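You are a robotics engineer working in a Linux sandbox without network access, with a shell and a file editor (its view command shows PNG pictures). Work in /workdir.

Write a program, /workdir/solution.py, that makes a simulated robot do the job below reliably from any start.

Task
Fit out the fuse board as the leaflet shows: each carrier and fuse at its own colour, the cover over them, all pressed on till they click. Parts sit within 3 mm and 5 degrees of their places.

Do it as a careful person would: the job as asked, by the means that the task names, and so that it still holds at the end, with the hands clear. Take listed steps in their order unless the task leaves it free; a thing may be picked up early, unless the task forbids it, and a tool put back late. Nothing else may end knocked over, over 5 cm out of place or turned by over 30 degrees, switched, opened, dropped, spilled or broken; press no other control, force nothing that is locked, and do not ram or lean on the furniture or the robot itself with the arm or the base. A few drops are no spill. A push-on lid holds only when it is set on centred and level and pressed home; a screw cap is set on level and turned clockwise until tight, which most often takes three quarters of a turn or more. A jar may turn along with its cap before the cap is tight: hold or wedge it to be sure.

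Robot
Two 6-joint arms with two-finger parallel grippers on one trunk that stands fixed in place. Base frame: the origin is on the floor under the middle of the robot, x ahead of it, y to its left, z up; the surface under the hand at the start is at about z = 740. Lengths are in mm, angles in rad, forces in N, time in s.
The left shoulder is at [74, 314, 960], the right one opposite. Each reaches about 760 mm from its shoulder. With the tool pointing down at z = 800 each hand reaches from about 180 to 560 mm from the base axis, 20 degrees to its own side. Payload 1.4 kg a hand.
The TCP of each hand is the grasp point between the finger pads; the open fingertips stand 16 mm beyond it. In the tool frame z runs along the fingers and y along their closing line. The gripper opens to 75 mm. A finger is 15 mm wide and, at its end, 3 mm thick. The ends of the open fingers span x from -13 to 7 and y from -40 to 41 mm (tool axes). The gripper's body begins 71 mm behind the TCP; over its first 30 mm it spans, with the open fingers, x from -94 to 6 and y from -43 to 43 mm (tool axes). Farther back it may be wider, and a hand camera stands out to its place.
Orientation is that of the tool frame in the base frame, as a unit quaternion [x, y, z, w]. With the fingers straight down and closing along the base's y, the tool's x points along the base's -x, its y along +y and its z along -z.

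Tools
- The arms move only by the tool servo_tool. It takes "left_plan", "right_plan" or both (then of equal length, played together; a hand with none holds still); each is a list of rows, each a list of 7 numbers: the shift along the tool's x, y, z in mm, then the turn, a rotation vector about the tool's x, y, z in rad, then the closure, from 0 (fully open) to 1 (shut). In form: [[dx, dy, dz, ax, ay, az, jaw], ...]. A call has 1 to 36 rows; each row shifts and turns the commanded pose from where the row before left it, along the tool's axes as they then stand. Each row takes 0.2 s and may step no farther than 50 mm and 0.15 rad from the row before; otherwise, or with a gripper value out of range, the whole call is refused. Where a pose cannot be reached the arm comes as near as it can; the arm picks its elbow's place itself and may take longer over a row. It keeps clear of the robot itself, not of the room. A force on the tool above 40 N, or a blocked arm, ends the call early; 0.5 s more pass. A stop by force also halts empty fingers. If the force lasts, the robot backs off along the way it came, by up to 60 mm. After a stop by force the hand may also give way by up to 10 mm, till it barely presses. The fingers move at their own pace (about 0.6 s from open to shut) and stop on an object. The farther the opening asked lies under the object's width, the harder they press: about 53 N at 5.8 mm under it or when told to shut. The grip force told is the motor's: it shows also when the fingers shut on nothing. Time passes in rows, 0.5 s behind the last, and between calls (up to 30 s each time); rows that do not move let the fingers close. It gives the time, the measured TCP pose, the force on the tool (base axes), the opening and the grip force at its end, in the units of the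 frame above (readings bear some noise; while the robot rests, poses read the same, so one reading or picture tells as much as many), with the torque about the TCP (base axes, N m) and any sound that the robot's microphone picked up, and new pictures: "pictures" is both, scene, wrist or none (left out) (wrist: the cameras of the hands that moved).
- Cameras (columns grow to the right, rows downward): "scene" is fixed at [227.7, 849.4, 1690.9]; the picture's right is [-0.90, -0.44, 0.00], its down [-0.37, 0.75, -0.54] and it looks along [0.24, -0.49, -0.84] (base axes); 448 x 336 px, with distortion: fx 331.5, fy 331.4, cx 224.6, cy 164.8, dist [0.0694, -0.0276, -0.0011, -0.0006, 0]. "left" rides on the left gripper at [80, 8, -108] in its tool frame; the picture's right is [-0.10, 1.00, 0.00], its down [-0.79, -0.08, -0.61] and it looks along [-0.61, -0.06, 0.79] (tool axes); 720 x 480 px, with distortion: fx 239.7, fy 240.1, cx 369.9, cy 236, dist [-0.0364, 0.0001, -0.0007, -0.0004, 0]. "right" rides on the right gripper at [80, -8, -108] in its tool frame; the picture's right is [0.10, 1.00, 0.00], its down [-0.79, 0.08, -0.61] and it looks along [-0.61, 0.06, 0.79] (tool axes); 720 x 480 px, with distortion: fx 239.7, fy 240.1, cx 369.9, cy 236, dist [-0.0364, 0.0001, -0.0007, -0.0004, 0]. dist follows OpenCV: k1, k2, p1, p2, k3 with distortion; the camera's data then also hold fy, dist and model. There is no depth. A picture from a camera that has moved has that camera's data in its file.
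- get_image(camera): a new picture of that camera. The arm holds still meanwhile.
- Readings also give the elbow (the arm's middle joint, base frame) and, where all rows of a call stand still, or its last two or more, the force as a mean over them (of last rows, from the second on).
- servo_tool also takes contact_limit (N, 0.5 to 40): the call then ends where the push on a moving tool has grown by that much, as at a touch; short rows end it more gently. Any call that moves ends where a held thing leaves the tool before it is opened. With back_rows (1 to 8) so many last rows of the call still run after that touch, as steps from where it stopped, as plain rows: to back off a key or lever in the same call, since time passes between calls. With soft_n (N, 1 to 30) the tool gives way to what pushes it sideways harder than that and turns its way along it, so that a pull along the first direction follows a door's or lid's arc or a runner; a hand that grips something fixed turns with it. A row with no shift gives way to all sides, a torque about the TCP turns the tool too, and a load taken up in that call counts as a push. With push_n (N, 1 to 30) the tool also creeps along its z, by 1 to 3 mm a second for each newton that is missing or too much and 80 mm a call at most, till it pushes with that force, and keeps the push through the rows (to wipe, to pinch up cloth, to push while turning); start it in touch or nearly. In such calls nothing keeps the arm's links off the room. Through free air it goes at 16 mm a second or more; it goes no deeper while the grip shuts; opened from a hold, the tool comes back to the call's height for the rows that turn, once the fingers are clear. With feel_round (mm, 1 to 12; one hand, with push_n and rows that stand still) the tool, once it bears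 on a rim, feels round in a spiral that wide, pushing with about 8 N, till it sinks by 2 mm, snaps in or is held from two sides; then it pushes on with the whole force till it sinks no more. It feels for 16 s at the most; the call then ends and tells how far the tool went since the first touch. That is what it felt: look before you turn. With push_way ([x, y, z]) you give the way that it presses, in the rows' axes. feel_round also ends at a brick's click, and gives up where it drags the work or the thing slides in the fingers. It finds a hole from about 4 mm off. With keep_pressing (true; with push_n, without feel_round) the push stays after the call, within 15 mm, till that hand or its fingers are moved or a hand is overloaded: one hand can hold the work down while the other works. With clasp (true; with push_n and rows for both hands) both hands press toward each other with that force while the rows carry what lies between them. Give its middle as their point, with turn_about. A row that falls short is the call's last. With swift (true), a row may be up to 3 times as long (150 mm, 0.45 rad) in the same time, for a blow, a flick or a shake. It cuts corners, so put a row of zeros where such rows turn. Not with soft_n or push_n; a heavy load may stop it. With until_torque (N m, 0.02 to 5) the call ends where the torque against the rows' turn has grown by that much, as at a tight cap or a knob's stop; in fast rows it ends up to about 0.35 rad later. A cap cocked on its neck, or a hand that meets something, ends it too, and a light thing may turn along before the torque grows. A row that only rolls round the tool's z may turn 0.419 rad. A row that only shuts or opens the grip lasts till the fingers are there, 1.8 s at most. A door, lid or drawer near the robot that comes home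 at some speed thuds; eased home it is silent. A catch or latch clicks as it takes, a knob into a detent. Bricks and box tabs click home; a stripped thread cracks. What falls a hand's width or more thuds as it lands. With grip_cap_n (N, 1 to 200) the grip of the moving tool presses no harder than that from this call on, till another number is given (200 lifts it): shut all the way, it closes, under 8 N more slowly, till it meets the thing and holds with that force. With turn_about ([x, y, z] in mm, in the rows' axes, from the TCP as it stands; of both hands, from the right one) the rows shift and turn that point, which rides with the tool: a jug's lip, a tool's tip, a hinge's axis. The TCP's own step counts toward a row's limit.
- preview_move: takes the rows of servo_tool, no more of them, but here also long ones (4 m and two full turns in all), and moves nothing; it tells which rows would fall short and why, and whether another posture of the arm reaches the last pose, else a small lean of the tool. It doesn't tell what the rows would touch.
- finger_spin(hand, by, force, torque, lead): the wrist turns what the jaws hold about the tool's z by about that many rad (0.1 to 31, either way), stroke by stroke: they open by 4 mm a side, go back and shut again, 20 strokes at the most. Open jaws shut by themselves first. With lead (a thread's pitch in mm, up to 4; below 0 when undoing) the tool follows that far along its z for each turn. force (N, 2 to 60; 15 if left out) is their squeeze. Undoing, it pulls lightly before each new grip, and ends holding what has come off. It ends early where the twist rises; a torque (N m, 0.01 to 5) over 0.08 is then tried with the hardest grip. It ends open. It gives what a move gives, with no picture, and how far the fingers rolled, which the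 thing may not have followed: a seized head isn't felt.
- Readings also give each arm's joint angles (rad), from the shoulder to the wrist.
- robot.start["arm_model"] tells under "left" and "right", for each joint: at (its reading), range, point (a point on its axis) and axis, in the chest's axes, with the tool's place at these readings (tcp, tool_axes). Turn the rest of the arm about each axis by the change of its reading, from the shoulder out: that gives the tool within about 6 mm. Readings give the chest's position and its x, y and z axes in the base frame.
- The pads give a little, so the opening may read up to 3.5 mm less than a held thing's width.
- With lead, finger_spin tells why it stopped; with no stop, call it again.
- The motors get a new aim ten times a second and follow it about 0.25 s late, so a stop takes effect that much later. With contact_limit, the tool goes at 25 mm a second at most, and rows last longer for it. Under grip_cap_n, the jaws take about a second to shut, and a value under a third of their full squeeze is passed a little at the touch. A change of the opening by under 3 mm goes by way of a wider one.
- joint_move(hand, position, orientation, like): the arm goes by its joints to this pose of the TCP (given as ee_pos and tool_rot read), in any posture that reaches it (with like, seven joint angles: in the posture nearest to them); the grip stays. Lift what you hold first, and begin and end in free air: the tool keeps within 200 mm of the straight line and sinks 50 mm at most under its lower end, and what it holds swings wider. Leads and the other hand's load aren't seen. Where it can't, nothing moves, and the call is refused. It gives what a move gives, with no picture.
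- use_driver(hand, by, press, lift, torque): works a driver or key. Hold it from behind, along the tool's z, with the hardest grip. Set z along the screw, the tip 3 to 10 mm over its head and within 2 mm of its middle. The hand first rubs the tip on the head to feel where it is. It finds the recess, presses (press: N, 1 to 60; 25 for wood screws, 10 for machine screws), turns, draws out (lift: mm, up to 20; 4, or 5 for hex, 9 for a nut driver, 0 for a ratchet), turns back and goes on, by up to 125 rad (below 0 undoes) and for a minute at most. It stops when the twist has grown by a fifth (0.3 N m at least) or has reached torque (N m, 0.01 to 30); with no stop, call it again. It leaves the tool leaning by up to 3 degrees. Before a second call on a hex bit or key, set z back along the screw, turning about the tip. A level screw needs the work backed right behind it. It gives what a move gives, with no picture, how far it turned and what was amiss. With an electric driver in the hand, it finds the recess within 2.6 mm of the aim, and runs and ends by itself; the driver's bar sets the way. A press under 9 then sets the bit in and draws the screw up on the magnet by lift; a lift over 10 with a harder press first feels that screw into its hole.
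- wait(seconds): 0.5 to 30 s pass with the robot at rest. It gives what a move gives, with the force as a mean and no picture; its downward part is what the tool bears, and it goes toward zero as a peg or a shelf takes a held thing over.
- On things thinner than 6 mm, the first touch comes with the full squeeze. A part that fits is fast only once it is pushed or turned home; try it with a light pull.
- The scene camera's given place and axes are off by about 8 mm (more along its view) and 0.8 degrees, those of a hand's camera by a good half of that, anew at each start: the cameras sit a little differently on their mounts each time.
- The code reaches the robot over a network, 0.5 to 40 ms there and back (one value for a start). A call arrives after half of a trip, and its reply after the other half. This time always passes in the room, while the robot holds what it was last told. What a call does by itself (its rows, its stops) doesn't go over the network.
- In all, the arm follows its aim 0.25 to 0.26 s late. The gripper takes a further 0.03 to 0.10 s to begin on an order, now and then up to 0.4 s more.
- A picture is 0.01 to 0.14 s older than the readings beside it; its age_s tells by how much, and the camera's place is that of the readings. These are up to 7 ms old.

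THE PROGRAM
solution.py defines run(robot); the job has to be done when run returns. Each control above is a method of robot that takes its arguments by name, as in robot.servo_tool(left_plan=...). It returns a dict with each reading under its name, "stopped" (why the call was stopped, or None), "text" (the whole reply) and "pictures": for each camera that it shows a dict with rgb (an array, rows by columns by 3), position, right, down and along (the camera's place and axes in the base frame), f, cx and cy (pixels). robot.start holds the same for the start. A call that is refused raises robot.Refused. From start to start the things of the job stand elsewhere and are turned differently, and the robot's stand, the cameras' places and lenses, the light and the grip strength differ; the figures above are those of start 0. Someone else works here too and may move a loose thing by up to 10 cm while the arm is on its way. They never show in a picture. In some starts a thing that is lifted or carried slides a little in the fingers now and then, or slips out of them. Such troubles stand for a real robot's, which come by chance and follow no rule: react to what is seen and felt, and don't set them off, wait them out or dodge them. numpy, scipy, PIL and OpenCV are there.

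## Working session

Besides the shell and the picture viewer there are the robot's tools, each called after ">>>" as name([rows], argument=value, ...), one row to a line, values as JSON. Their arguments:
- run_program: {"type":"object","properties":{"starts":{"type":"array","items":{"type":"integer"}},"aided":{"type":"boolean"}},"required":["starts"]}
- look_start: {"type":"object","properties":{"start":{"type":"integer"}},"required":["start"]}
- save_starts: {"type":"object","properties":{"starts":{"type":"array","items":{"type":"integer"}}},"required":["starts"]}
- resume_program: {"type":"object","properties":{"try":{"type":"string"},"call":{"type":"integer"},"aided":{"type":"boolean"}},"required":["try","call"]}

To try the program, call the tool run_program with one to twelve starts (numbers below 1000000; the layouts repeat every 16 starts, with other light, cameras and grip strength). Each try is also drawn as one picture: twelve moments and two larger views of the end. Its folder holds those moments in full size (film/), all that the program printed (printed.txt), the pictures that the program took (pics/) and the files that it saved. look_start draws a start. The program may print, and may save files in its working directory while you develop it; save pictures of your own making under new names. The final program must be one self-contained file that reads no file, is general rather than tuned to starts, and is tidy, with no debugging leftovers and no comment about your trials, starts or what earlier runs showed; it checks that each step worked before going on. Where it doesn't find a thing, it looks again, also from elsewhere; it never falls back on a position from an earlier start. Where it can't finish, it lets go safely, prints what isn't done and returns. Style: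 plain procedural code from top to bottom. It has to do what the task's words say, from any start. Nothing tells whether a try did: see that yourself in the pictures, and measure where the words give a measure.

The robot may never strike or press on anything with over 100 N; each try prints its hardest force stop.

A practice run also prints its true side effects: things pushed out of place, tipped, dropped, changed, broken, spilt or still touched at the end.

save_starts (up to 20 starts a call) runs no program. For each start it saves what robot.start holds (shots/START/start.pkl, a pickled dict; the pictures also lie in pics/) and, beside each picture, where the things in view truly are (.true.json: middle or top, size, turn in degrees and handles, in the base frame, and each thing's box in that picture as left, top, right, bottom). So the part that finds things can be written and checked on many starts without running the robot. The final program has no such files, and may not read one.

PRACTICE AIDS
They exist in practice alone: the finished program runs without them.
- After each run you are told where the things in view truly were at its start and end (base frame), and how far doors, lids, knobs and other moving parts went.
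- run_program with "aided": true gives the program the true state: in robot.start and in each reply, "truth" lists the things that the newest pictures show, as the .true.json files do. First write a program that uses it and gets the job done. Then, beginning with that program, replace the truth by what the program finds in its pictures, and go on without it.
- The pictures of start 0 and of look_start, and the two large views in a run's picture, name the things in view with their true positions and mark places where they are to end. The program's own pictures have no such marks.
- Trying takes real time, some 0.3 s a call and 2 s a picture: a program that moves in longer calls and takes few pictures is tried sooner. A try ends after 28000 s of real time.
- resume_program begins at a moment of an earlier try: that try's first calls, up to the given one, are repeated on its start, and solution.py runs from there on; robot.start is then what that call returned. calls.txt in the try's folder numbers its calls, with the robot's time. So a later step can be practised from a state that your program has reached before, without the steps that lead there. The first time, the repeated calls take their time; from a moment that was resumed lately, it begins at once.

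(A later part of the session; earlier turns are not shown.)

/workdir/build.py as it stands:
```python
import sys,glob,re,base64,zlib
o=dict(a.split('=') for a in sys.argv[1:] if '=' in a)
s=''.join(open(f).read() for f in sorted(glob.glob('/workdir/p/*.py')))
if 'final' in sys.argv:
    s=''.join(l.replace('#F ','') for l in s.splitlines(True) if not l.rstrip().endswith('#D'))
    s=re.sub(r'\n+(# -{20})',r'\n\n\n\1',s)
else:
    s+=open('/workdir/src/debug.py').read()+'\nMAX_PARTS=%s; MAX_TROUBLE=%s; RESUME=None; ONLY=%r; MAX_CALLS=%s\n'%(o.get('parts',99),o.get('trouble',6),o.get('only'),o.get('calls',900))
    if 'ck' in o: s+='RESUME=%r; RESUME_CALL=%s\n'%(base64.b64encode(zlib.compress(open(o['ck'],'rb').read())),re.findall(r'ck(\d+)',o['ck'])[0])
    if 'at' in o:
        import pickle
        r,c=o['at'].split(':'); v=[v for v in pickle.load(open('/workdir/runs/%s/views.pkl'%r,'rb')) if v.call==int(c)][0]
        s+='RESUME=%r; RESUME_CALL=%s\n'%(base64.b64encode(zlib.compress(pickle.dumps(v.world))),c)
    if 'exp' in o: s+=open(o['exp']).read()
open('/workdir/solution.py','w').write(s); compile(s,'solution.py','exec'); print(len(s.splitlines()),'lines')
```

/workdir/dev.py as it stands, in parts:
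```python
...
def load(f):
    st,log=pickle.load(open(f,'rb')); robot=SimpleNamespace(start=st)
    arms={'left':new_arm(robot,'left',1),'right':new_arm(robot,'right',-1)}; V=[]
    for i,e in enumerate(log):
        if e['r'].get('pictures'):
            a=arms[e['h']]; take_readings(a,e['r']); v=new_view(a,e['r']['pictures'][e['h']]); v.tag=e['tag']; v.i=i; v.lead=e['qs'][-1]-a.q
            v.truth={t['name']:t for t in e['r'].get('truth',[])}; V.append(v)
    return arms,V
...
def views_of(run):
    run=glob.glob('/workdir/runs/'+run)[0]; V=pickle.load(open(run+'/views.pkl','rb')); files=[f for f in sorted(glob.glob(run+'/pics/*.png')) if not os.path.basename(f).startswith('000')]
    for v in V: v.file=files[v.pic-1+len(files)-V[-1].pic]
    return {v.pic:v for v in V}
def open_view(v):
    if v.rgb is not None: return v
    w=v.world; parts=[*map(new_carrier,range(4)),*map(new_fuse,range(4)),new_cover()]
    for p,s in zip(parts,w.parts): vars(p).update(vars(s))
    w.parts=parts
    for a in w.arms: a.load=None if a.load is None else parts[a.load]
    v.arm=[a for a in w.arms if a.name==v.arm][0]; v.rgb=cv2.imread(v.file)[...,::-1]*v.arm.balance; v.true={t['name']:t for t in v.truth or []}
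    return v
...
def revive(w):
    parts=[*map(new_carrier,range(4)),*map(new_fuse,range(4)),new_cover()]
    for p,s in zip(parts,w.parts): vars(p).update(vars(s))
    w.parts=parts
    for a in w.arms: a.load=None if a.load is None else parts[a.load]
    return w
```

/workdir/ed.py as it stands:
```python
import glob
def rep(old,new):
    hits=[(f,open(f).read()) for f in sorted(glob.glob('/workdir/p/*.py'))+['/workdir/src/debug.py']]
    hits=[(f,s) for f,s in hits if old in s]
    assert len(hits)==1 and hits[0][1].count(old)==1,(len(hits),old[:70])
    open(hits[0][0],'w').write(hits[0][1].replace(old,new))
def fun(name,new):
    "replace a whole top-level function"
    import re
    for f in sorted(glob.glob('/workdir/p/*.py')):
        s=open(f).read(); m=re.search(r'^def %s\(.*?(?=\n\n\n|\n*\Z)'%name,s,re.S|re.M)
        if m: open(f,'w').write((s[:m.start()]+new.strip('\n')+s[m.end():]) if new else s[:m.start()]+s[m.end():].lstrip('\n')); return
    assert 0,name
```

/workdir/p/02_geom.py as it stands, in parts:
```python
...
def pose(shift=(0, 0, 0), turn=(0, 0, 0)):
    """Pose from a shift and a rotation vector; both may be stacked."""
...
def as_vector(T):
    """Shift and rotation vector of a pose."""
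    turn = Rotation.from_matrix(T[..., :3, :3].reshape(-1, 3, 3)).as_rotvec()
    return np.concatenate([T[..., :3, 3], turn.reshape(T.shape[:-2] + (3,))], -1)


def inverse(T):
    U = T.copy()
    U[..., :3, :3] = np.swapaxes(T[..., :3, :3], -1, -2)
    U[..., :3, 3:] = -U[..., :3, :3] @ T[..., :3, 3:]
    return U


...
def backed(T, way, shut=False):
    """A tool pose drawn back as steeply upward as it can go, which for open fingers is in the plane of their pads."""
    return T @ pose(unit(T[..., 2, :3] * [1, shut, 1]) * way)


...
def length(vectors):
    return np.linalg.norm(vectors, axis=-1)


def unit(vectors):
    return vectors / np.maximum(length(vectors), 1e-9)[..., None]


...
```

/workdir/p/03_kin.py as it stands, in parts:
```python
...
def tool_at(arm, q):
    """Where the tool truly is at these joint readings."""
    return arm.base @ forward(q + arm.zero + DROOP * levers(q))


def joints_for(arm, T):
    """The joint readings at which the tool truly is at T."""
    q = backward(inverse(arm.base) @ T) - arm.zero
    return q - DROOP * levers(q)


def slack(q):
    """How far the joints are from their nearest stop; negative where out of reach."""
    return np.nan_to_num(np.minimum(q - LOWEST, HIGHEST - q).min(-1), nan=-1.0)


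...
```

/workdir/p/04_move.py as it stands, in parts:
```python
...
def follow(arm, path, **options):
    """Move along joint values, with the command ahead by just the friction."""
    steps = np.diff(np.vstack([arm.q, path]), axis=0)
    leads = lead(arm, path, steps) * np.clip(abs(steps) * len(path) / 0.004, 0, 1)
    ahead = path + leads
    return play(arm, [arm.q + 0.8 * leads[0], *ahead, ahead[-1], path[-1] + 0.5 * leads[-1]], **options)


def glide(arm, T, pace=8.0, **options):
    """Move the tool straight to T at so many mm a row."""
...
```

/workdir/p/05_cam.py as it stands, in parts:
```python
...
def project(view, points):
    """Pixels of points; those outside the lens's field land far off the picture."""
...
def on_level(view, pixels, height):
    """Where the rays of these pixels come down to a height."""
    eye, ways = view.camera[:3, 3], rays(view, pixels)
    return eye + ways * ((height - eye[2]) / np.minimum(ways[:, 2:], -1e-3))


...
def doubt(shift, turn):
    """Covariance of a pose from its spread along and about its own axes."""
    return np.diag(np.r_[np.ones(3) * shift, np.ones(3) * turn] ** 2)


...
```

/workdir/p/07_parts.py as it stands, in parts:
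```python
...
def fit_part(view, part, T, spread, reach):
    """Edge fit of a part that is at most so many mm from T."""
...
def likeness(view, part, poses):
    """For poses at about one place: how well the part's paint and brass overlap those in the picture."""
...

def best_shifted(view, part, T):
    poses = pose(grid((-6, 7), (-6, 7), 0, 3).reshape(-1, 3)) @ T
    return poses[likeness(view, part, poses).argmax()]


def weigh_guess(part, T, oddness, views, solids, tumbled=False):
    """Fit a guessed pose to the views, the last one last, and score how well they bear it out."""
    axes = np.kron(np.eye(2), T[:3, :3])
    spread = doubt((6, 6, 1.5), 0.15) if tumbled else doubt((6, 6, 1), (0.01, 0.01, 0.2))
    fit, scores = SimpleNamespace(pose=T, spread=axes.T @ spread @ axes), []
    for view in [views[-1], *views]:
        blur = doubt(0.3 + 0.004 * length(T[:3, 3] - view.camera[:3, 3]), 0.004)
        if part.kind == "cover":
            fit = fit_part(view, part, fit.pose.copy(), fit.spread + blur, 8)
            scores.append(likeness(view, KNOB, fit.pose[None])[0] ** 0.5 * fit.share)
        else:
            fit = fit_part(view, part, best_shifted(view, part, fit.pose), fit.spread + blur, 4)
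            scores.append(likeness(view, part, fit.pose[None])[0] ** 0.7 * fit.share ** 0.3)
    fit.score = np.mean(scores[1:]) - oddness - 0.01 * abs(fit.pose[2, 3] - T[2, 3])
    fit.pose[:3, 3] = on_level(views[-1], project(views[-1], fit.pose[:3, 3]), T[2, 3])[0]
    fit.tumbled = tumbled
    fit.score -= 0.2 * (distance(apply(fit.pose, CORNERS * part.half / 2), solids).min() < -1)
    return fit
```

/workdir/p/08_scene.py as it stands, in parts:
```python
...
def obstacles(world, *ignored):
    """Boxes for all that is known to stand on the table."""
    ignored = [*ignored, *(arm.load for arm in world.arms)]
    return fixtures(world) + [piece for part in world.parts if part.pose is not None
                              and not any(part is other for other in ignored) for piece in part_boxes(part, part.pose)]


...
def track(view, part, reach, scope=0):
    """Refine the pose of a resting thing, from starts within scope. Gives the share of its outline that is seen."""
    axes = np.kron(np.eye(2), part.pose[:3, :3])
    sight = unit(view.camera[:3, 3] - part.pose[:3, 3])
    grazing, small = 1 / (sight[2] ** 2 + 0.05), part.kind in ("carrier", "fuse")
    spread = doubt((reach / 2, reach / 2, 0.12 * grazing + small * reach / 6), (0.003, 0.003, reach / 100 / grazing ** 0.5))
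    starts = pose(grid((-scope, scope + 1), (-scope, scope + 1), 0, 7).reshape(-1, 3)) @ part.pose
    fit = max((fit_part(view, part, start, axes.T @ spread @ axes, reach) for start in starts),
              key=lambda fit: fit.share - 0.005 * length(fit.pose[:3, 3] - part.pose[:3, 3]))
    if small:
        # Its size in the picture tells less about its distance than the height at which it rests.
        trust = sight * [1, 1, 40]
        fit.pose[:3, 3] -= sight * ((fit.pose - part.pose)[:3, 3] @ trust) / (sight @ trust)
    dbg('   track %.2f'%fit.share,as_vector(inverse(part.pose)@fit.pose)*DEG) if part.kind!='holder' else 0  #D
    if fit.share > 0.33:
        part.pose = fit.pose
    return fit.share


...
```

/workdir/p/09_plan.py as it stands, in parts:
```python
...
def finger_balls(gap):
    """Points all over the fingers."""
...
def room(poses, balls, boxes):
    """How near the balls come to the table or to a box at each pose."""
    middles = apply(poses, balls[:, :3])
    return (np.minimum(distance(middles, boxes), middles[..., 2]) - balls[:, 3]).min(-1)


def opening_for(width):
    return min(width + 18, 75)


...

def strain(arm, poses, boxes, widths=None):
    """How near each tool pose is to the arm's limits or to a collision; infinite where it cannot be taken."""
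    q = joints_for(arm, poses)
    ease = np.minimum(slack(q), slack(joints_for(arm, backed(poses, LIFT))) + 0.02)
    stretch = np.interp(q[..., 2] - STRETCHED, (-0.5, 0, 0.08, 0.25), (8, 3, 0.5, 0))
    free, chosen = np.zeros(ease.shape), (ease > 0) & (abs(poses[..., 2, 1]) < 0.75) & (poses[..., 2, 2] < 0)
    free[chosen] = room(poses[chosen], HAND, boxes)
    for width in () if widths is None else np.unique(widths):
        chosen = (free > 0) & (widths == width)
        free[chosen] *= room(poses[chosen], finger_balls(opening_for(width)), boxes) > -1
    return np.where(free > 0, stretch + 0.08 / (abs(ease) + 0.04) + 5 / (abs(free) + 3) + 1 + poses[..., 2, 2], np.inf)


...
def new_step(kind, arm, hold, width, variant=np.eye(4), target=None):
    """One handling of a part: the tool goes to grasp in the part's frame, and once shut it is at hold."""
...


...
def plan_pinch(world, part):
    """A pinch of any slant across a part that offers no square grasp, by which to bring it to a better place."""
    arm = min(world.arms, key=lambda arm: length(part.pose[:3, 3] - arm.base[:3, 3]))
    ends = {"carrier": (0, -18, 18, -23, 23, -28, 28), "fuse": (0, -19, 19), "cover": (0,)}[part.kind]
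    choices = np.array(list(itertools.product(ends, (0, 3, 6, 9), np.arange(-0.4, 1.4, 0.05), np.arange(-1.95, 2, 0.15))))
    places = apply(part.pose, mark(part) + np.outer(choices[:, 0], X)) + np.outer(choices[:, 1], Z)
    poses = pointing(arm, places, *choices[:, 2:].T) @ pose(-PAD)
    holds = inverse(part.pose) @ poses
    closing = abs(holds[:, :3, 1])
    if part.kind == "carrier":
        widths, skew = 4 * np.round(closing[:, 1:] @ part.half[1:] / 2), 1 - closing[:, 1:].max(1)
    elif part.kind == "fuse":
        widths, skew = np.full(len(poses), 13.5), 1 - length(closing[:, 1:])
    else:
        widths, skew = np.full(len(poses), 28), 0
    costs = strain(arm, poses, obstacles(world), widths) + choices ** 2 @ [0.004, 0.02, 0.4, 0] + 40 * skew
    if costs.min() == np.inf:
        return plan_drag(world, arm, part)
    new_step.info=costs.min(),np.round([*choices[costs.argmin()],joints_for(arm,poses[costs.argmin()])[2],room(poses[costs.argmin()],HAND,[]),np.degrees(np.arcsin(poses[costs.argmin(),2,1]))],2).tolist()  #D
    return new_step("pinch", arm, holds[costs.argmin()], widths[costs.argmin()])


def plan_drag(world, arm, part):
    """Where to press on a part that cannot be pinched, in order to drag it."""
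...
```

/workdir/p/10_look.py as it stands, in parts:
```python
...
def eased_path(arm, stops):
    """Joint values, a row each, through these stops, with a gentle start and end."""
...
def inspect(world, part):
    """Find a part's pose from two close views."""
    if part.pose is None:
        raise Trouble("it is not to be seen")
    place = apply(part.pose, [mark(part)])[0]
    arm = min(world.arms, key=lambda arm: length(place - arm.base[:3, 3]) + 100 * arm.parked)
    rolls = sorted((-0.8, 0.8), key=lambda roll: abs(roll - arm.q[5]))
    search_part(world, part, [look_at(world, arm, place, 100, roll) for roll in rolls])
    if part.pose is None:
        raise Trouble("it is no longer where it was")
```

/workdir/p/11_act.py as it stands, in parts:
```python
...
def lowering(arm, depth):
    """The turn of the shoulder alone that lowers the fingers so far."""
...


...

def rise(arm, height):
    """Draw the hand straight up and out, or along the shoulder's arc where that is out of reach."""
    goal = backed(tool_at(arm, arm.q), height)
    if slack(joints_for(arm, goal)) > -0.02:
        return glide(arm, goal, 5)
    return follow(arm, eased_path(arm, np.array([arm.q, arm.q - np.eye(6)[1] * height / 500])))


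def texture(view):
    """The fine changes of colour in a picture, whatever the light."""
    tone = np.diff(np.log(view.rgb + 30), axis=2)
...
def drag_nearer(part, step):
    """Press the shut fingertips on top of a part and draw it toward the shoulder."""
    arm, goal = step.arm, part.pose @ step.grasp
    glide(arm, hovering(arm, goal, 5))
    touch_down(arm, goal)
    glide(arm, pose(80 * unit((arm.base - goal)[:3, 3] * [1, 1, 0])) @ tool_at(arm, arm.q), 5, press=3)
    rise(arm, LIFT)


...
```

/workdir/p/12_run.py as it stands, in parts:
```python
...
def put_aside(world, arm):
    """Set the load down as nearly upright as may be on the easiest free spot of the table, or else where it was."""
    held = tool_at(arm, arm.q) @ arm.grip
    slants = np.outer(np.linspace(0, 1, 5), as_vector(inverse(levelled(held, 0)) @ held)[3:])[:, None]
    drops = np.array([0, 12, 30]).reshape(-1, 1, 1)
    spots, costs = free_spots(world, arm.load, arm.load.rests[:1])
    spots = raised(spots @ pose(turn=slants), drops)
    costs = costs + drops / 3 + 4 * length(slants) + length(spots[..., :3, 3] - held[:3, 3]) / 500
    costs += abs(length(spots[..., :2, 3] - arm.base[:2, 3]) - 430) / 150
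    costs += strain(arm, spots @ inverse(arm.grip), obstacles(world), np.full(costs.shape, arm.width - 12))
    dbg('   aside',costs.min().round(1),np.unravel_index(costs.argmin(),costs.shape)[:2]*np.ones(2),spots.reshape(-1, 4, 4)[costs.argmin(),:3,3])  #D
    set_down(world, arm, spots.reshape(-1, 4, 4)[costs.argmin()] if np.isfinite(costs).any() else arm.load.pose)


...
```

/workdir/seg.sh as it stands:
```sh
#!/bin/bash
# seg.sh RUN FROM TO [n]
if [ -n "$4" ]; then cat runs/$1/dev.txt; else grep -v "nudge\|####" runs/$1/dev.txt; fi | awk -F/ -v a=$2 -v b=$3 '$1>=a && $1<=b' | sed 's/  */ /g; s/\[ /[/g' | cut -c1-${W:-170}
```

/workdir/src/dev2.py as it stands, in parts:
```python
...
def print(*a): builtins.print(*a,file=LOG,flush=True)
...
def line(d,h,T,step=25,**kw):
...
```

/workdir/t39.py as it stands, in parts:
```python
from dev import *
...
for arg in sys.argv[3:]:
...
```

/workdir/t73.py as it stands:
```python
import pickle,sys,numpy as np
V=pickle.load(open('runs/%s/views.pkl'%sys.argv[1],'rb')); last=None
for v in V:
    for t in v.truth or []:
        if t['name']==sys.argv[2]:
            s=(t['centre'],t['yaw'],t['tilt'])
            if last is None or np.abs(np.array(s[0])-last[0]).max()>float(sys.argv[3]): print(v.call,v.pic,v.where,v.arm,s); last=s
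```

```bash
cd /workdir && sed -n '/^def views_of/,$p' dev.py; cat > t78.py <<'E'
from dev import *
dbg=lambda *a:0
for r,ii in (('050_start131',range(1,30)),):
    V=views_of(r)
    for i in ii:
        if i not in V or V[i].where=='look_around': continue
        v=open_view(V[i]); w=v.world; p=w.parts[1]
        B=pose([651,199,0],Z*np.radians(106))@pose(Y*9.5); T=w.board@inverse(B)@pose([747.4,580,21],Z*np.radians(15))
        if i==ii[0]: print(T[:3,3],as_vector(T)[5]*57.3)
        fits=[fit_part(v,p,pose(s)@T,doubt(5,(0.01,0.01,0.03)),5) for s in itertools.product((-8,0,8),(-7,0,7),(-9,-4,0,4))]
        f=max(fits,key=lambda f:f.share+likeness(v,p,f.pose[None])[0]); f=fit_part(v,p,f.pose,doubt(8,(0.01,0.01,0.03)),3)
        s=v.camera[:3,3]-f.pose[:3,3]
        print(i,v.where,f.pose[:3,3],(as_vector(f.pose)[3:]*57.3).round(1),'%.2f %.2f'%(f.share,likeness(v,p,f.pose[None])[0]),'d %.0f sz %.2f'%(length(s),unit(s)[2]),v.q)
E
python3 t78.py
```

```text
def views_of(run):
    run=glob.glob('/workdir/runs/'+run)[0]; V=pickle.load(open(run+'/views.pkl','rb')); files=[f for f in sorted(glob.glob(run+'/pics/*.png')) if not os.path.basename(f).startswith('000')]
    for v in V: v.file=files[v.pic-1+len(files)-V[-1].pic]
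    return {v.pic:v for v in V}
def open_view(v):
    if v.rgb is not None: return v
    w=v.world; parts=[*map(new_carrier,range(4)),*map(new_fuse,range(4)),new_cover()]
    for p,s in zip(parts,w.parts): vars(p).update(vars(s))
    w.parts=parts
    for a in w.arms: a.load=None if a.load is None else parts[a.load]
    v.arm=[a for a in w.arms if a.name==v.arm][0]; v.rgb=cv2.imread(v.file)[...,::-1]*v.arm.balance; v.true={t['name']:t for t in v.truth or []}
    return v
def outline_px(v,p,T): return project(v,apply(T,part_outline(p,(inverse(T)@v.camera)[:3,3])[0]))
if os.path.exists('/workdir/v/a.png'): os.remove('/workdir/v/a.png')
def revive(w):
    parts=[*map(new_carrier,range(4)),*map(new_fuse,range(4)),new_cover()]
    for p,s in zip(parts,w.parts): vars(p).update(vars(s))
    w.parts=parts
    for a in w.arms: a.load=None if a.load is None else parts[a.load]
    return w
[754.19 574.27  21.  ] 15.133123713419797
1 look_at [764.35 578.98  16.71] [ 0.  -0.5 16.6] 0.41 0.75 d 223 sz 0.25 [ 0.42  1.23  0.94  0.04  0.02 -0.76]
2 look_at [763.4  573.92  16.42] [-0.1 -0.  15.4] 0.54 0.76 d 220 sz 0.29 [ 0.31  1.22  0.95  0.03 -0.07  0.78]
4 hover_over [767.14 574.02  15.84] [-0.1  0.  13.6] 0.56 0.81 d 205 sz 0.27 [ 0.31  1.32  0.71  0.14 -0.08  0.43]
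6 line_up [767.77 578.24  16.81] [-0.  -0.  14.3] 0.68 0.74 d 196 sz 0.13 [ 0.33  1.47  0.51  0.19 -0.09  0.42]
14 look_at [763.41 572.53  16.64] [ 0.  -0.1 14. ] 0.48 0.80 d 244 sz 0.37 [ 0.31  1.16  0.94  0.22 -0.07  0.77]
15 look_at [761.45 577.37  17.59] [ 0.  -0.3 15.1] 0.65 0.71 d 243 sz 0.37 [ 0.43  1.15  0.94  0.21  0.02 -0.75]
16 hover_over [768.17 575.7   15.93] [-0.   0.  16.3] 0.66 0.82 d 202 sz 0.27 [ 0.31  1.34  0.66  0.16 -0.08  0.43]
17 line_up [767.91 576.81  16.4 ] [-0.1  0.1 12.5] 0.92 0.75 d 195 sz 0.12 [ 0.33  1.43  0.59  0.13 -0.07  0.44]
25 look_at [766.17 572.41  15.49] [ 0.  -0.1 14.6] 0.40 0.80 d 244 sz 0.37 [ 0.31  1.18  0.91  0.23 -0.07  0.78]
26 look_at [761.12 577.05  18.07] [-0.  -0.3 15.5] 0.64 0.71 d 241 sz 0.37 [ 0.43  1.17  0.91  0.24  0.02 -0.75]
27 hover_over [768.63 575.27  16.38] [-0.   0.  15.1] 0.59 0.83 d 201 sz 0.27 [ 0.31  1.35  0.63  0.17 -0.08  0.43]
28 line_up [766.9  577.96  17.01] [ 0.1 -0.  15.2] 0.82 0.73 d 191 sz 0.13 [ 0.33  1.46  0.53  0.16 -0.08  0.44]
```

```bash
cd /workdir && cat > e17.py <<'E'
from ed import *
rep('''    if small:
        # Its size in the picture tells less about its distance than the height at which it rests.
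        trust = sight * [1, 1, 40]
        fit.pose[:3, 3] -= sight * ((fit.pose - part.pose)[:3, 3] @ trust) / (sight @ trust)
''','''    if small and sight[2] > 0.25:
        # Seen from above, its size in the picture tells less about its distance than the height at which it rests.
        fit.pose[:3, 3] -= sight / sight[2] * (fit.pose - part.pose)[2, 3] * np.interp(sight[2], (0.25, 0.5), (0, 1))
''')
rep('''    free, chosen = np.zeros(ease.shape), (ease > 0) & (abs(poses[..., 2, 1]) < 0.75) & (poses[..., 2, 2] < 0)
''','''    free, chosen = np.zeros(ease.shape), (ease > 0) & (abs(poses[..., 2, 1]) < steepest) & (poses[..., 2, 2] < 0)
''')
rep('def strain(arm, poses, boxes, widths=None):','def strain(arm, poses, boxes, widths=None, steepest=0.75):')
rep('4 * np.round(closing[:, 1:] @ part.half[1:] / 2), 1 - closing[:, 1:].max(1)','4 * np.round(6.5 * closing[:, 1:].sum(1)), 1 - closing[:, 1:].max(1)')
rep('costs = strain(arm, poses, obstacles(world), widths) + choices','costs = strain(arm, poses, obstacles(world), widths, 1) + choices')
E
python3 e17.py; cat > t79.py <<'E'
from dev import *
dbg=lambda *a:0
w=revive(pickle.load(open('runs/045_start131/ck85.pkl','rb'))); p=w.parts[1]; a=w.arms[0]
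for roll,z in((0,21),(np.pi/2,13)):
  for r in (690,720,745,765):
    o=[]
    for yaw in (0,25,50,90,130,155):
        p.pose=pose(a.base[:3,3]*[1,1,0]+[r*np.cos(.5),r*np.sin(.5),z],Z*(.5+np.radians(yaw)))@pose(turn=X*roll)
        try: s=plan_pinch(w,p); c=new_step.info[1]; o.append('%s%.0f x%.0f l%.0f r%.0f q%.2f'%(s.kind[0],new_step.info[0],c[0],c[2]*57,c[3]*57,c[4]) if s.kind=='pinch' else 'drag x%.1f q%.2f'%(c[0],c[3]))
        except Trouble: o.append('X')
    print(z,r,' | '.join(o),flush=True)
E
python3 t79.py
```

```text
21 690 p5 x-18 l48 r-0 q0.85 | p5 x0 l71 r-86 q1.29 | p5 x0 l71 r86 q1.29 | p6 x0 l71 r-86 q1.29 | p5 x0 l71 r-86 q1.29 | p5 x0 l71 r-86 q1.29
21 720 p5 x0 l71 r-86 q1.03 | p5 x0 l71 r-86 q1.03 | p5 x0 l71 r86 q1.03 | p6 x0 l71 r-86 q1.04 | p5 x0 l71 r-86 q1.03 | p5 x0 l71 r-86 q1.03
21 745 p6 x-18 l71 r-86 q0.96 | p6 x-18 l71 r-86 q0.94 | p6 x-18 l71 r86 q0.89 | p9 x0 l71 r86 q0.74 | p6 x18 l71 r-86 q0.89 | p6 x18 l71 r-86 q0.94
21 765 p9 x-28 l71 r86 q0.84 | p10 x-28 l74 r-86 q0.83 | p11 x-18 l71 r86 q0.57 | drag x0.0 q0.40 | p11 x18 l71 r-86 q0.57 | p10 x28 l74 r-86 q0.83
13 690 p7 x-28 l46 r-0 q0.85 | p7 x-18 l48 r-26 q0.86 | p12 x-18 l51 r-34 q0.94 | p17 x0 l37 r-111 q0.62 | p12 x18 l51 r34 q0.94 | p6 x18 l48 r26 q0.86
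13 720 p10 x-18 l57 r26 q0.84 | p10 x-23 l57 r-26 q0.88 | p15 x-28 l66 r60 q1.11 | p24 x-23 l63 r43 q0.82 | p15 x28 l66 r-60 q1.11 | p10 x23 l57 r26 q0.88
13 745 p16 x-28 l57 r26 q0.59 | p16 x-28 l54 r-103 q0.82 | p16 x-28 l66 r60 q0.84 | drag x0.0 q0.73 | p16 x28 l66 r-60 q0.84 | p16 x28 l54 r103 q0.82
13 765 drag x-0.3 q0.61 | p21 x-28 l54 r-103 q0.39 | p21 x-28 l66 r60 q0.44 | drag x0.0 q0.38 | p21 x28 l66 r-60 q0.44 | p21 x28 l54 r103 q0.39
```

```bash
cd /workdir && cat > e18.py <<'E'
from ed import *
rep('''    if costs.min() == np.inf:
        return plan_drag(world, arm, part)
''','''    if costs.min() == np.inf:
        return plan_drag(world, arm, part)
    for i in np.flatnonzero(costs < costs.min() + 12):
        costs[i] += 12 / (2 + room(poses[i], finger_balls(opening_for(widths[i])), obstacles(world)))
''')
E
python3 e18.py; python3 t79.py | head -4;  python3 build.py ck=runs/045_start131/ck85.pkl only=yca parts=1 trouble=3 calls=330
```

```text
21 690 p6 x-18 l48 r-0 q0.85 | p7 x-18 l48 r-26 q0.86 | p10 x0 l71 r-86 q1.29 | p10 x0 l71 r-86 q1.29 | p10 x0 l71 r86 q1.29 | p7 x0 l54 r26 q0.89
21 720 p9 x-18 l57 r26 q0.84 | p9 x-23 l57 r-26 q0.88 | p10 x0 l71 r-86 q1.04 | p10 x0 l71 r-86 q1.04 | p10 x0 l71 r86 q1.04 | p9 x23 l57 r26 q0.88
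21 745 p10 x-23 l71 r-86 q1.02 | p10 x-23 l71 r-86 q1.00 | p11 x-23 l71 r86 q0.93 | p13 x0 l71 r86 q0.74 | p11 x23 l71 r-86 q0.93 | p10 x23 l71 r-86 q1.00
21 765 p12 x-28 l71 r-86 q0.85 | p13 x-28 l71 r86 q0.82 | p15 x-28 l71 r86 q0.70 | drag x0.0 q0.40 | p15 x28 l71 r-86 q0.70 | p13 x28 l71 r86 q0.82
1833 linesTraceback (most recent call last):
  File "/workdir/t79.py", line 11, in <module>
    print(z,r,' | '.join(o),flush=True)
    ~~~~~^^^^^^^^^^^^^^^^^^^^^^^^^^^^^^
BrokenPipeError: [Errno 32] Broken pipe
Exception ignored on flushing sys.stdout:
BrokenPipeError: [Errno 32] Broken pipe
```

>>> resume_program(try="045_start131", call=85, aided=true)

```text
start 131: the program ran to its end; ended at 915 s after 278 calls; force stops 2, the hardest at 40 N; side effects: none; picture: runs/051_start131/film.png
truly, at the start (base frame, mm): slate fuse board middle [651.0, 199.0, 758.0], turned 106.0 degrees; green fuse carrier middle [454.0, 439.0, 769.0], turned -104.0 degrees; green fuse middle [449.0, 14.0, 747.0], turned -170.0 degrees; yellow fuse carrier middle [747.0, 580.0, 761.0], turned 105.0 degrees; yellow fuse middle [425.0, -143.0, 747.0], turned -16.0 degrees; red fuse carrier middle [440.0, 381.0, 769.0], turned -104.0 degrees; red fuse middle [444.0, 100.0, 747.0], turned -78.0 degrees; blue fuse carrier middle [666.0, 383.0, 761.0], turned 70.0 degrees; blue fuse middle [515.0, -103.0, 757.0], turned -90.0 degrees; clear fuse cover middle [685.0, -175.0, 783.0], turned 29.0 degrees; carrier holder middle [462.0, 468.0, 751.0], turned -104.0 degrees
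truly, at the end (base frame, mm): slate fuse board middle [651.0, 199.0, 758.0], turned 106.0 degrees; green fuse carrier middle [665.0, 119.0, 784.0], turned -74.0 degrees; green fuse middle [449.0, 14.0, 747.0], turned -170.0 degrees; yellow fuse carrier middle [649.0, 170.0, 784.0], turned 106.0 degrees; yellow fuse middle [425.0, -143.0, 747.0], turned -16.0 degrees; red fuse carrier middle [438.0, 379.0, 769.0], turned -102.0 degrees; red fuse middle [444.0, 100.0, 747.0], turned -78.0 degrees; blue fuse carrier middle [666.0, 383.0, 761.0], turned 70.0 degrees; blue fuse middle [515.0, -103.0, 757.0], turned -90.0 degrees; clear fuse cover middle [685.0, -175.0, 783.0], turned 29.0 degrees; carrier holder middle [457.0, 467.0, 751.0], turned -102.0 degrees
yellow carrier: the arm was stopped on its way; looking again
yellow carrier: the arm was stopped on its way; looking again
yellow carrier: it slipped out of the fingers; looking again
```

```bash
cd /workdir && python3 brief.py '051*'; W=200 ./seg.sh 051_start131 85 140 | head -34; python3 t73.py 051_start131 'carrier holder' 1; python3 t39.py 280 80 051_start131:4,5,6,7,8
```

```text
--- 051_start131
89/2 yca L2 w0 DRAG TUMB: <ngs are from after the stop)> !!99/4 the arm was stopped on i lg - - - -
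123/13 yca L8 w32 PINCH T90:
125/14 yca L47 w0 DRAG T90: <ngs are from after the stop)> !!135/16 the arm was stopped on i lg - - - -
159/25 yca L1 w32 PINCH T90: g0.00 lg 45/26 90/13 90/13 90/13
185/37 yca L54 w68 relay T90: lg 1/21 90/13 90/13 90/13
214/45 yca L84 w68 relay T90: <the held thing left the tool> !!230/52 it slipped out of the fi lg - - - -
255/62 yca L84 w68 relay T90: lg 90/13 90/13 90/13 90/13
278/69 yca L54 w68 relay T90: g0.51 lg 1/21 0/21 0/21 0/21
313/78 yca L42: RG RG L-7.8 * end real 868 cpu 137
89/2 == yellow carrier [772.7 570. 10. ] tilt 8 score [0.54] left lean 2 width 0 x -27 cost 7.0 DRAG [-0.64, 1.16, 1.52, 0.62, 14.15] TUMBLED Q [0.29, 1.57, 0.62, -0.14, -0.09, 1.51]
91/3 track 0.77 [-3.7 0.5 -0.5 -0.4 -0.1 3.1]
91/3 track 0.46 [-0.1 -0.1 -0. -0. -0. 0.2]
93/4 track 0.76 [-0.2 1.2 0.6 0. 0. -0.2]
98/4 >> servo_tool stopped in row 6 (left hand): the force on the tool passed its limit at 40 N (the readings are from after the stop); the commanded pose is now the mea 
99/4 !! yellow carrier the arm was stopped on its way [None, None]
103/4 letgo - - - -
123/13 == yellow carrier [745. 559.7 13. ] tilt 90 score [0.7] left lean 8 width 32 x -18 cost 23.0 PINCH [-18.0, 9.0, 1.05, 0.6, 0.52, 0.22, 29.33] Q [0.33, 1.51, 0.52, 0.12, -0.06, 0.59]
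125/14 track 0.73 [5.3 -3. -2.7 -0. -0.3 -0. ]
125/14 track 0.69 [0.6 -0.1 -0.2 -0. 0.1 -0. ]
125/14 == yellow carrier [751.5 560.2 9.8] tilt 90 score [0.7] left lean 47 width 0 x -3 cost 4.1 DRAG [0.0, 1.16, 1.52, 0.67, 15.82] Q [0.28, 1.54, 0.67, -0.16, -0.09, 1.51]
127/15 track 0.67 [0.5 0. -1.8 0. -1. -0. ]
127/15 track 0.69 [0.1 0. -0. -0. -0. -0. ]
129/16 track 0.80 [-0.5 0.3 -2.1 -0. 0.2 -0. ]
134/16 >> servo_tool stopped in row 6 (left hand): the force on the tool passed its limit at 40 N (the readings are from after the stop); the commanded pose is now the mea 
135/16 !! yellow carrier the arm was stopped on its way [None, None]
139/16 letgo - - - -
87 1 look_at left ([462.0, 468.0, 751.0], -104.0, 0)
183 36 look_at left ([457.0, 467.0, 751.0], -102.0, 0)
```

View /workdir/v/a.png

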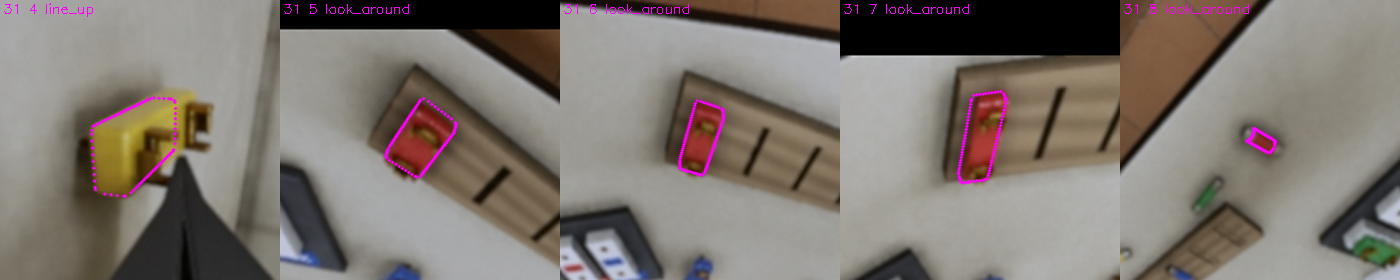

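```bash
cd /workdir && sed -n '93,100p' runs/051_start131/calls.txt | cut -c1-260; python3 t73.py 051_start131 'yellow fuse carrier' 2 | head -5; grep -a "^98/" runs/051_start131/dev.txt | cut -c1-400; python3 - <<'E'
from dev import *
for c in (97,133):
    try:
        w=pickle.load(open('runs/051_start131/ck%d.pkl'%c,'rb')); a=w.arms[0]; print(c,a.q,a.aim,tool_at(a,a.q)[:3,3])
    except Exception as e: print(e)
E
ls runs/051_start131/ck*
```

```text
93 242.8 s servo_tool
94 244.6 s servo_tool
95 246.4 s servo_tool
96 251.1 s servo_tool
97 254.5 s servo_tool
98 256.5 s servo_tool
99 257.2 s joint_move
100 258.2 s servo_tool
87 1 look_at left ([747.0, 580.0, 761.0], 105.0, 0)
105 5 look_around left ([739.0, 569.0, 753.0], -111.0, 90)
141 17 look_around left ([731.0, 572.0, 753.0], -109.0, 90)
173 35 pick_up left ([727.0, 573.0, 754.0], -132.0, 93)
183 36 look_at left ([479.0, 284.0, 753.0], -94.0, 90)
98/4    >> servo_tool stopped in row 6 (left hand): the force on the tool passed its limit at 40 N (the readings are from after the stop); the commanded pose is now the mea 
97 [ 0.23  1.07  1.73 -0.7  -0.18  1.44] [ 0.23  1.05  1.74 -0.71 -0.19  1.44] [616.63 503.87  28.57]
133 [ 0.25  1.04  1.73 -0.66 -0.09  1.49] [ 0.25  1.03  1.74 -0.67 -0.1   1.48] [619.35 504.22  31.42]
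runs/051_start131/ck118.pkl
runs/051_start131/ck133.pkl
runs/051_start131/ck154.pkl
runs/051_start131/ck181.pkl
runs/051_start131/ck210.pkl
runs/051_start131/ck249.pkl
runs/051_start131/ck274.pkl
runs/051_start131/ck309.pkl
runs/051_start131/ck85.pkl
runs/051_start131/ck97.pkl
```

```bash
cd /workdir && cat > e19.py <<'E'
from ed import *
fun('rise','''def rise(arm, height):
    """Draw the hand up and out; the shoulder alone makes up for the height that cannot be gained in a straight line."""
    start = tool_at(arm, arm.q)
    goal = backed(start, height, arm.jaw == 1)
    if slack(joints_for(arm, goal)) > -0.02:
        glide(arm, goal, 5)
    missing = height - (tool_at(arm, arm.q) - start)[2, 3]
    if missing > max(0.3 * height, 8):
        follow(arm, eased_path(arm, np.array([arm.q, arm.q - lowering(arm, missing)])))
''')
rep('''    if small and sight[2] > 0.25:
        # Seen from above, its size in the picture tells less about its distance than the height at which it rests.
        fit.pose[:3, 3] -= sight / sight[2] * (fit.pose - part.pose)[2, 3] * np.interp(sight[2], (0.25, 0.5), (0, 1))
''','''    if small:
        fit.pose = at_height(view, fit.pose, part.pose[2, 3])
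''')
rep('''def best_shifted(view''','''def at_height(view, T, height):
    """Slide a pose along the line of sight to a known height, as far as the view is steep enough to trust that."""
    sight = unit(view.camera[:3, 3] - T[:3, 3])
    return pose(sight / max(sight[2], 0.3) * (height - T[2, 3]) * np.interp(sight[2], (0.3, 0.55), (0, 1))) @ T


def best_shifted(view''')
rep('''    fit.pose[:3, 3] = on_level(views[-1], project(views[-1], fit.pose[:3, 3]), T[2, 3])[0]
''','''    fit.pose[:3, 3] = *at_height(views[-1], fit.pose, T[2, 3])[:2, 3], T[2, 3]
''')
rep('''    rolls = sorted((-0.8, 0.8), key=lambda roll: abs(roll - arm.q[5]))
''','''    sideways = np.interp(length((place - arm.base[:3, 3])[:2]), (540, 660), (0.8, 1.5))
    rolls = sorted((-sideways, sideways), key=lambda roll: abs(roll - arm.q[5]))
''')
rep('5, press=3)','5, press=8)')
E
python3 e19.py; python3 build.py ck=runs/045_start131/ck85.pkl only=yca parts=1 trouble=2 calls=100
```

```text
1842 lines
```

>>> resume_program(try="045_start131", call=85, aided=true)

```text
start 131: the program ran to its end; ended at 291 s after 48 calls; force stops 0; side effects: none; picture: runs/052_start131/film.png
truly, at the start (base frame, mm): slate fuse board middle [651.0, 199.0, 758.0], turned 106.0 degrees; green fuse carrier middle [454.0, 439.0, 769.0], turned -104.0 degrees; green fuse middle [449.0, 14.0, 747.0], turned -170.0 degrees; yellow fuse carrier middle [747.0, 580.0, 761.0], turned 105.0 degrees; yellow fuse middle [425.0, -143.0, 747.0], turned -16.0 degrees; red fuse carrier middle [440.0, 381.0, 769.0], turned -104.0 degrees; red fuse middle [444.0, 100.0, 747.0], turned -78.0 degrees; blue fuse carrier middle [666.0, 383.0, 761.0], turned 70.0 degrees; blue fuse middle [515.0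, -103.0, 757.0], turned -90.0 degrees; clear fuse cover middle [685.0, -175.0, 783.0], turned 29.0 degrees; carrier holder middle [462.0, 468.0, 751.0], turned -104.0 degrees
truly, at the end (base frame, mm): slate fuse board middle [651.0, 199.0, 758.0], turned 106.0 degrees; green fuse carrier middle [665.0, 119.0, 784.0], turned -74.0 degrees; green fuse middle [449.0, 14.0, 747.0], turned -170.0 degrees; yellow fuse carrier middle [739.0, 609.0, 753.0], turned -130.0 degrees; yellow fuse middle [425.0, -143.0, 747.0], turned -16.0 degrees; red fuse carrier middle [440.0, 381.0, 769.0], turned -104.0 degrees; red fuse middle [444.0, 100.0, 747.0], turned -78.0 degrees; blue fuse carrier middle [666.0, 383.0, 761.0], turned 70.0 degrees; blue fuse middle [515.0, -103.0, 757.0], turned -90.0 degrees; clear fuse cover middle [685.0, -175.0, 783.0], turned 29.0 degrees; carrier holder middle [462.0, 468.0, 751.0], turned -104.0 degrees; leaflet middle [875.0, 266.0, 873.0], turned -93.0 degrees
```

```bash
cd /workdir && W=200 ./seg.sh 052_start131 85 140 | head -34; python3 t39.py 280 80 052_start131:1,3,4,5,6
```

```text
91/3 == yellow carrier [756.9 574. 21. ] tilt 0 score [0.77] left lean 4 width 28 x -23 cost 10.7 PINCH [-23.0, 9.0, 1.25, 1.5, 0.87, 10.32, 71.19] Q [0.3, 1.48, 0.87, -0.4, -0.09, 1.49]
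93/4 track 0.60 [-3.6 -0.6 -1.1 0. -0. 0. ]
93/4 track 0.56 [0.1 -0. -0.1 0. 0. -0. ]
95/5 track 0.66 [6.8 2.2 -2.7 0. -0. -0.6]
103/6 track 0.86 [-0.5 -2.7 0.4 0. -0. -0.4]
111/7 track 0.86 [0.2 -0.4 0.4 -0. -0. -0.3]
116/7 at grasp [-2.8 -0.3 -2. 0.1 0.5 0.5] pad [736.7 565.1 27.4] F [3.3, 1.2, -1.4] gap 46.3 
117/7 shut pad [738.1 566.5 32.4] F [2.2, 0.2, -3.2] gap 24.1 
118/8 grip share 0.15 change [-0.1 0.2 -0.1 0. 0. -0. ]
119/8 aside inf [0. 0.] [405. -90. 21.]
122/8 down [0.3 0.3 3.8] [0.4 -1.2 -0. ]
128/8 straight [0.4 0.8 1.1] [0.3 -0.1 0.2]
133/8 letgo 14/25 15/25 90/13 90/13
133/8 end real 102 cpu 6
```

View /workdir/v/a.png

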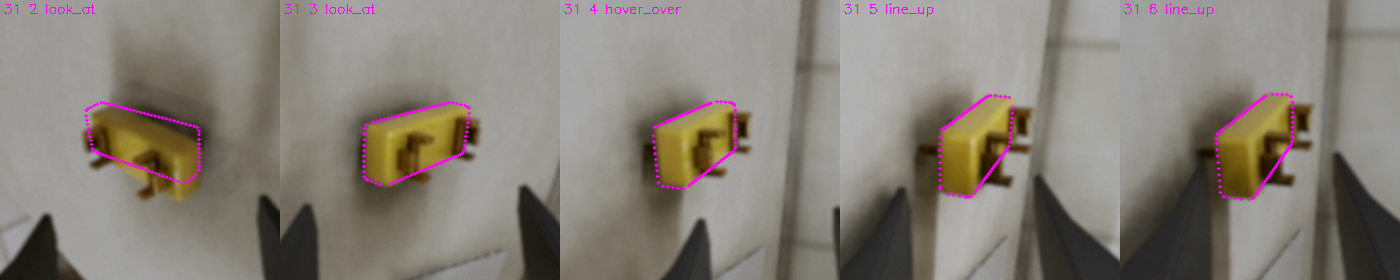

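```bash
cd /workdir && python3 - <<'E'
from ed import *
rep('np.full(costs.shape, arm.width - 12))','np.full(costs.shape, arm.width - 6), 1)')
E
python3 build.py trouble=6 calls=1300
```

```text
1841 lines
```

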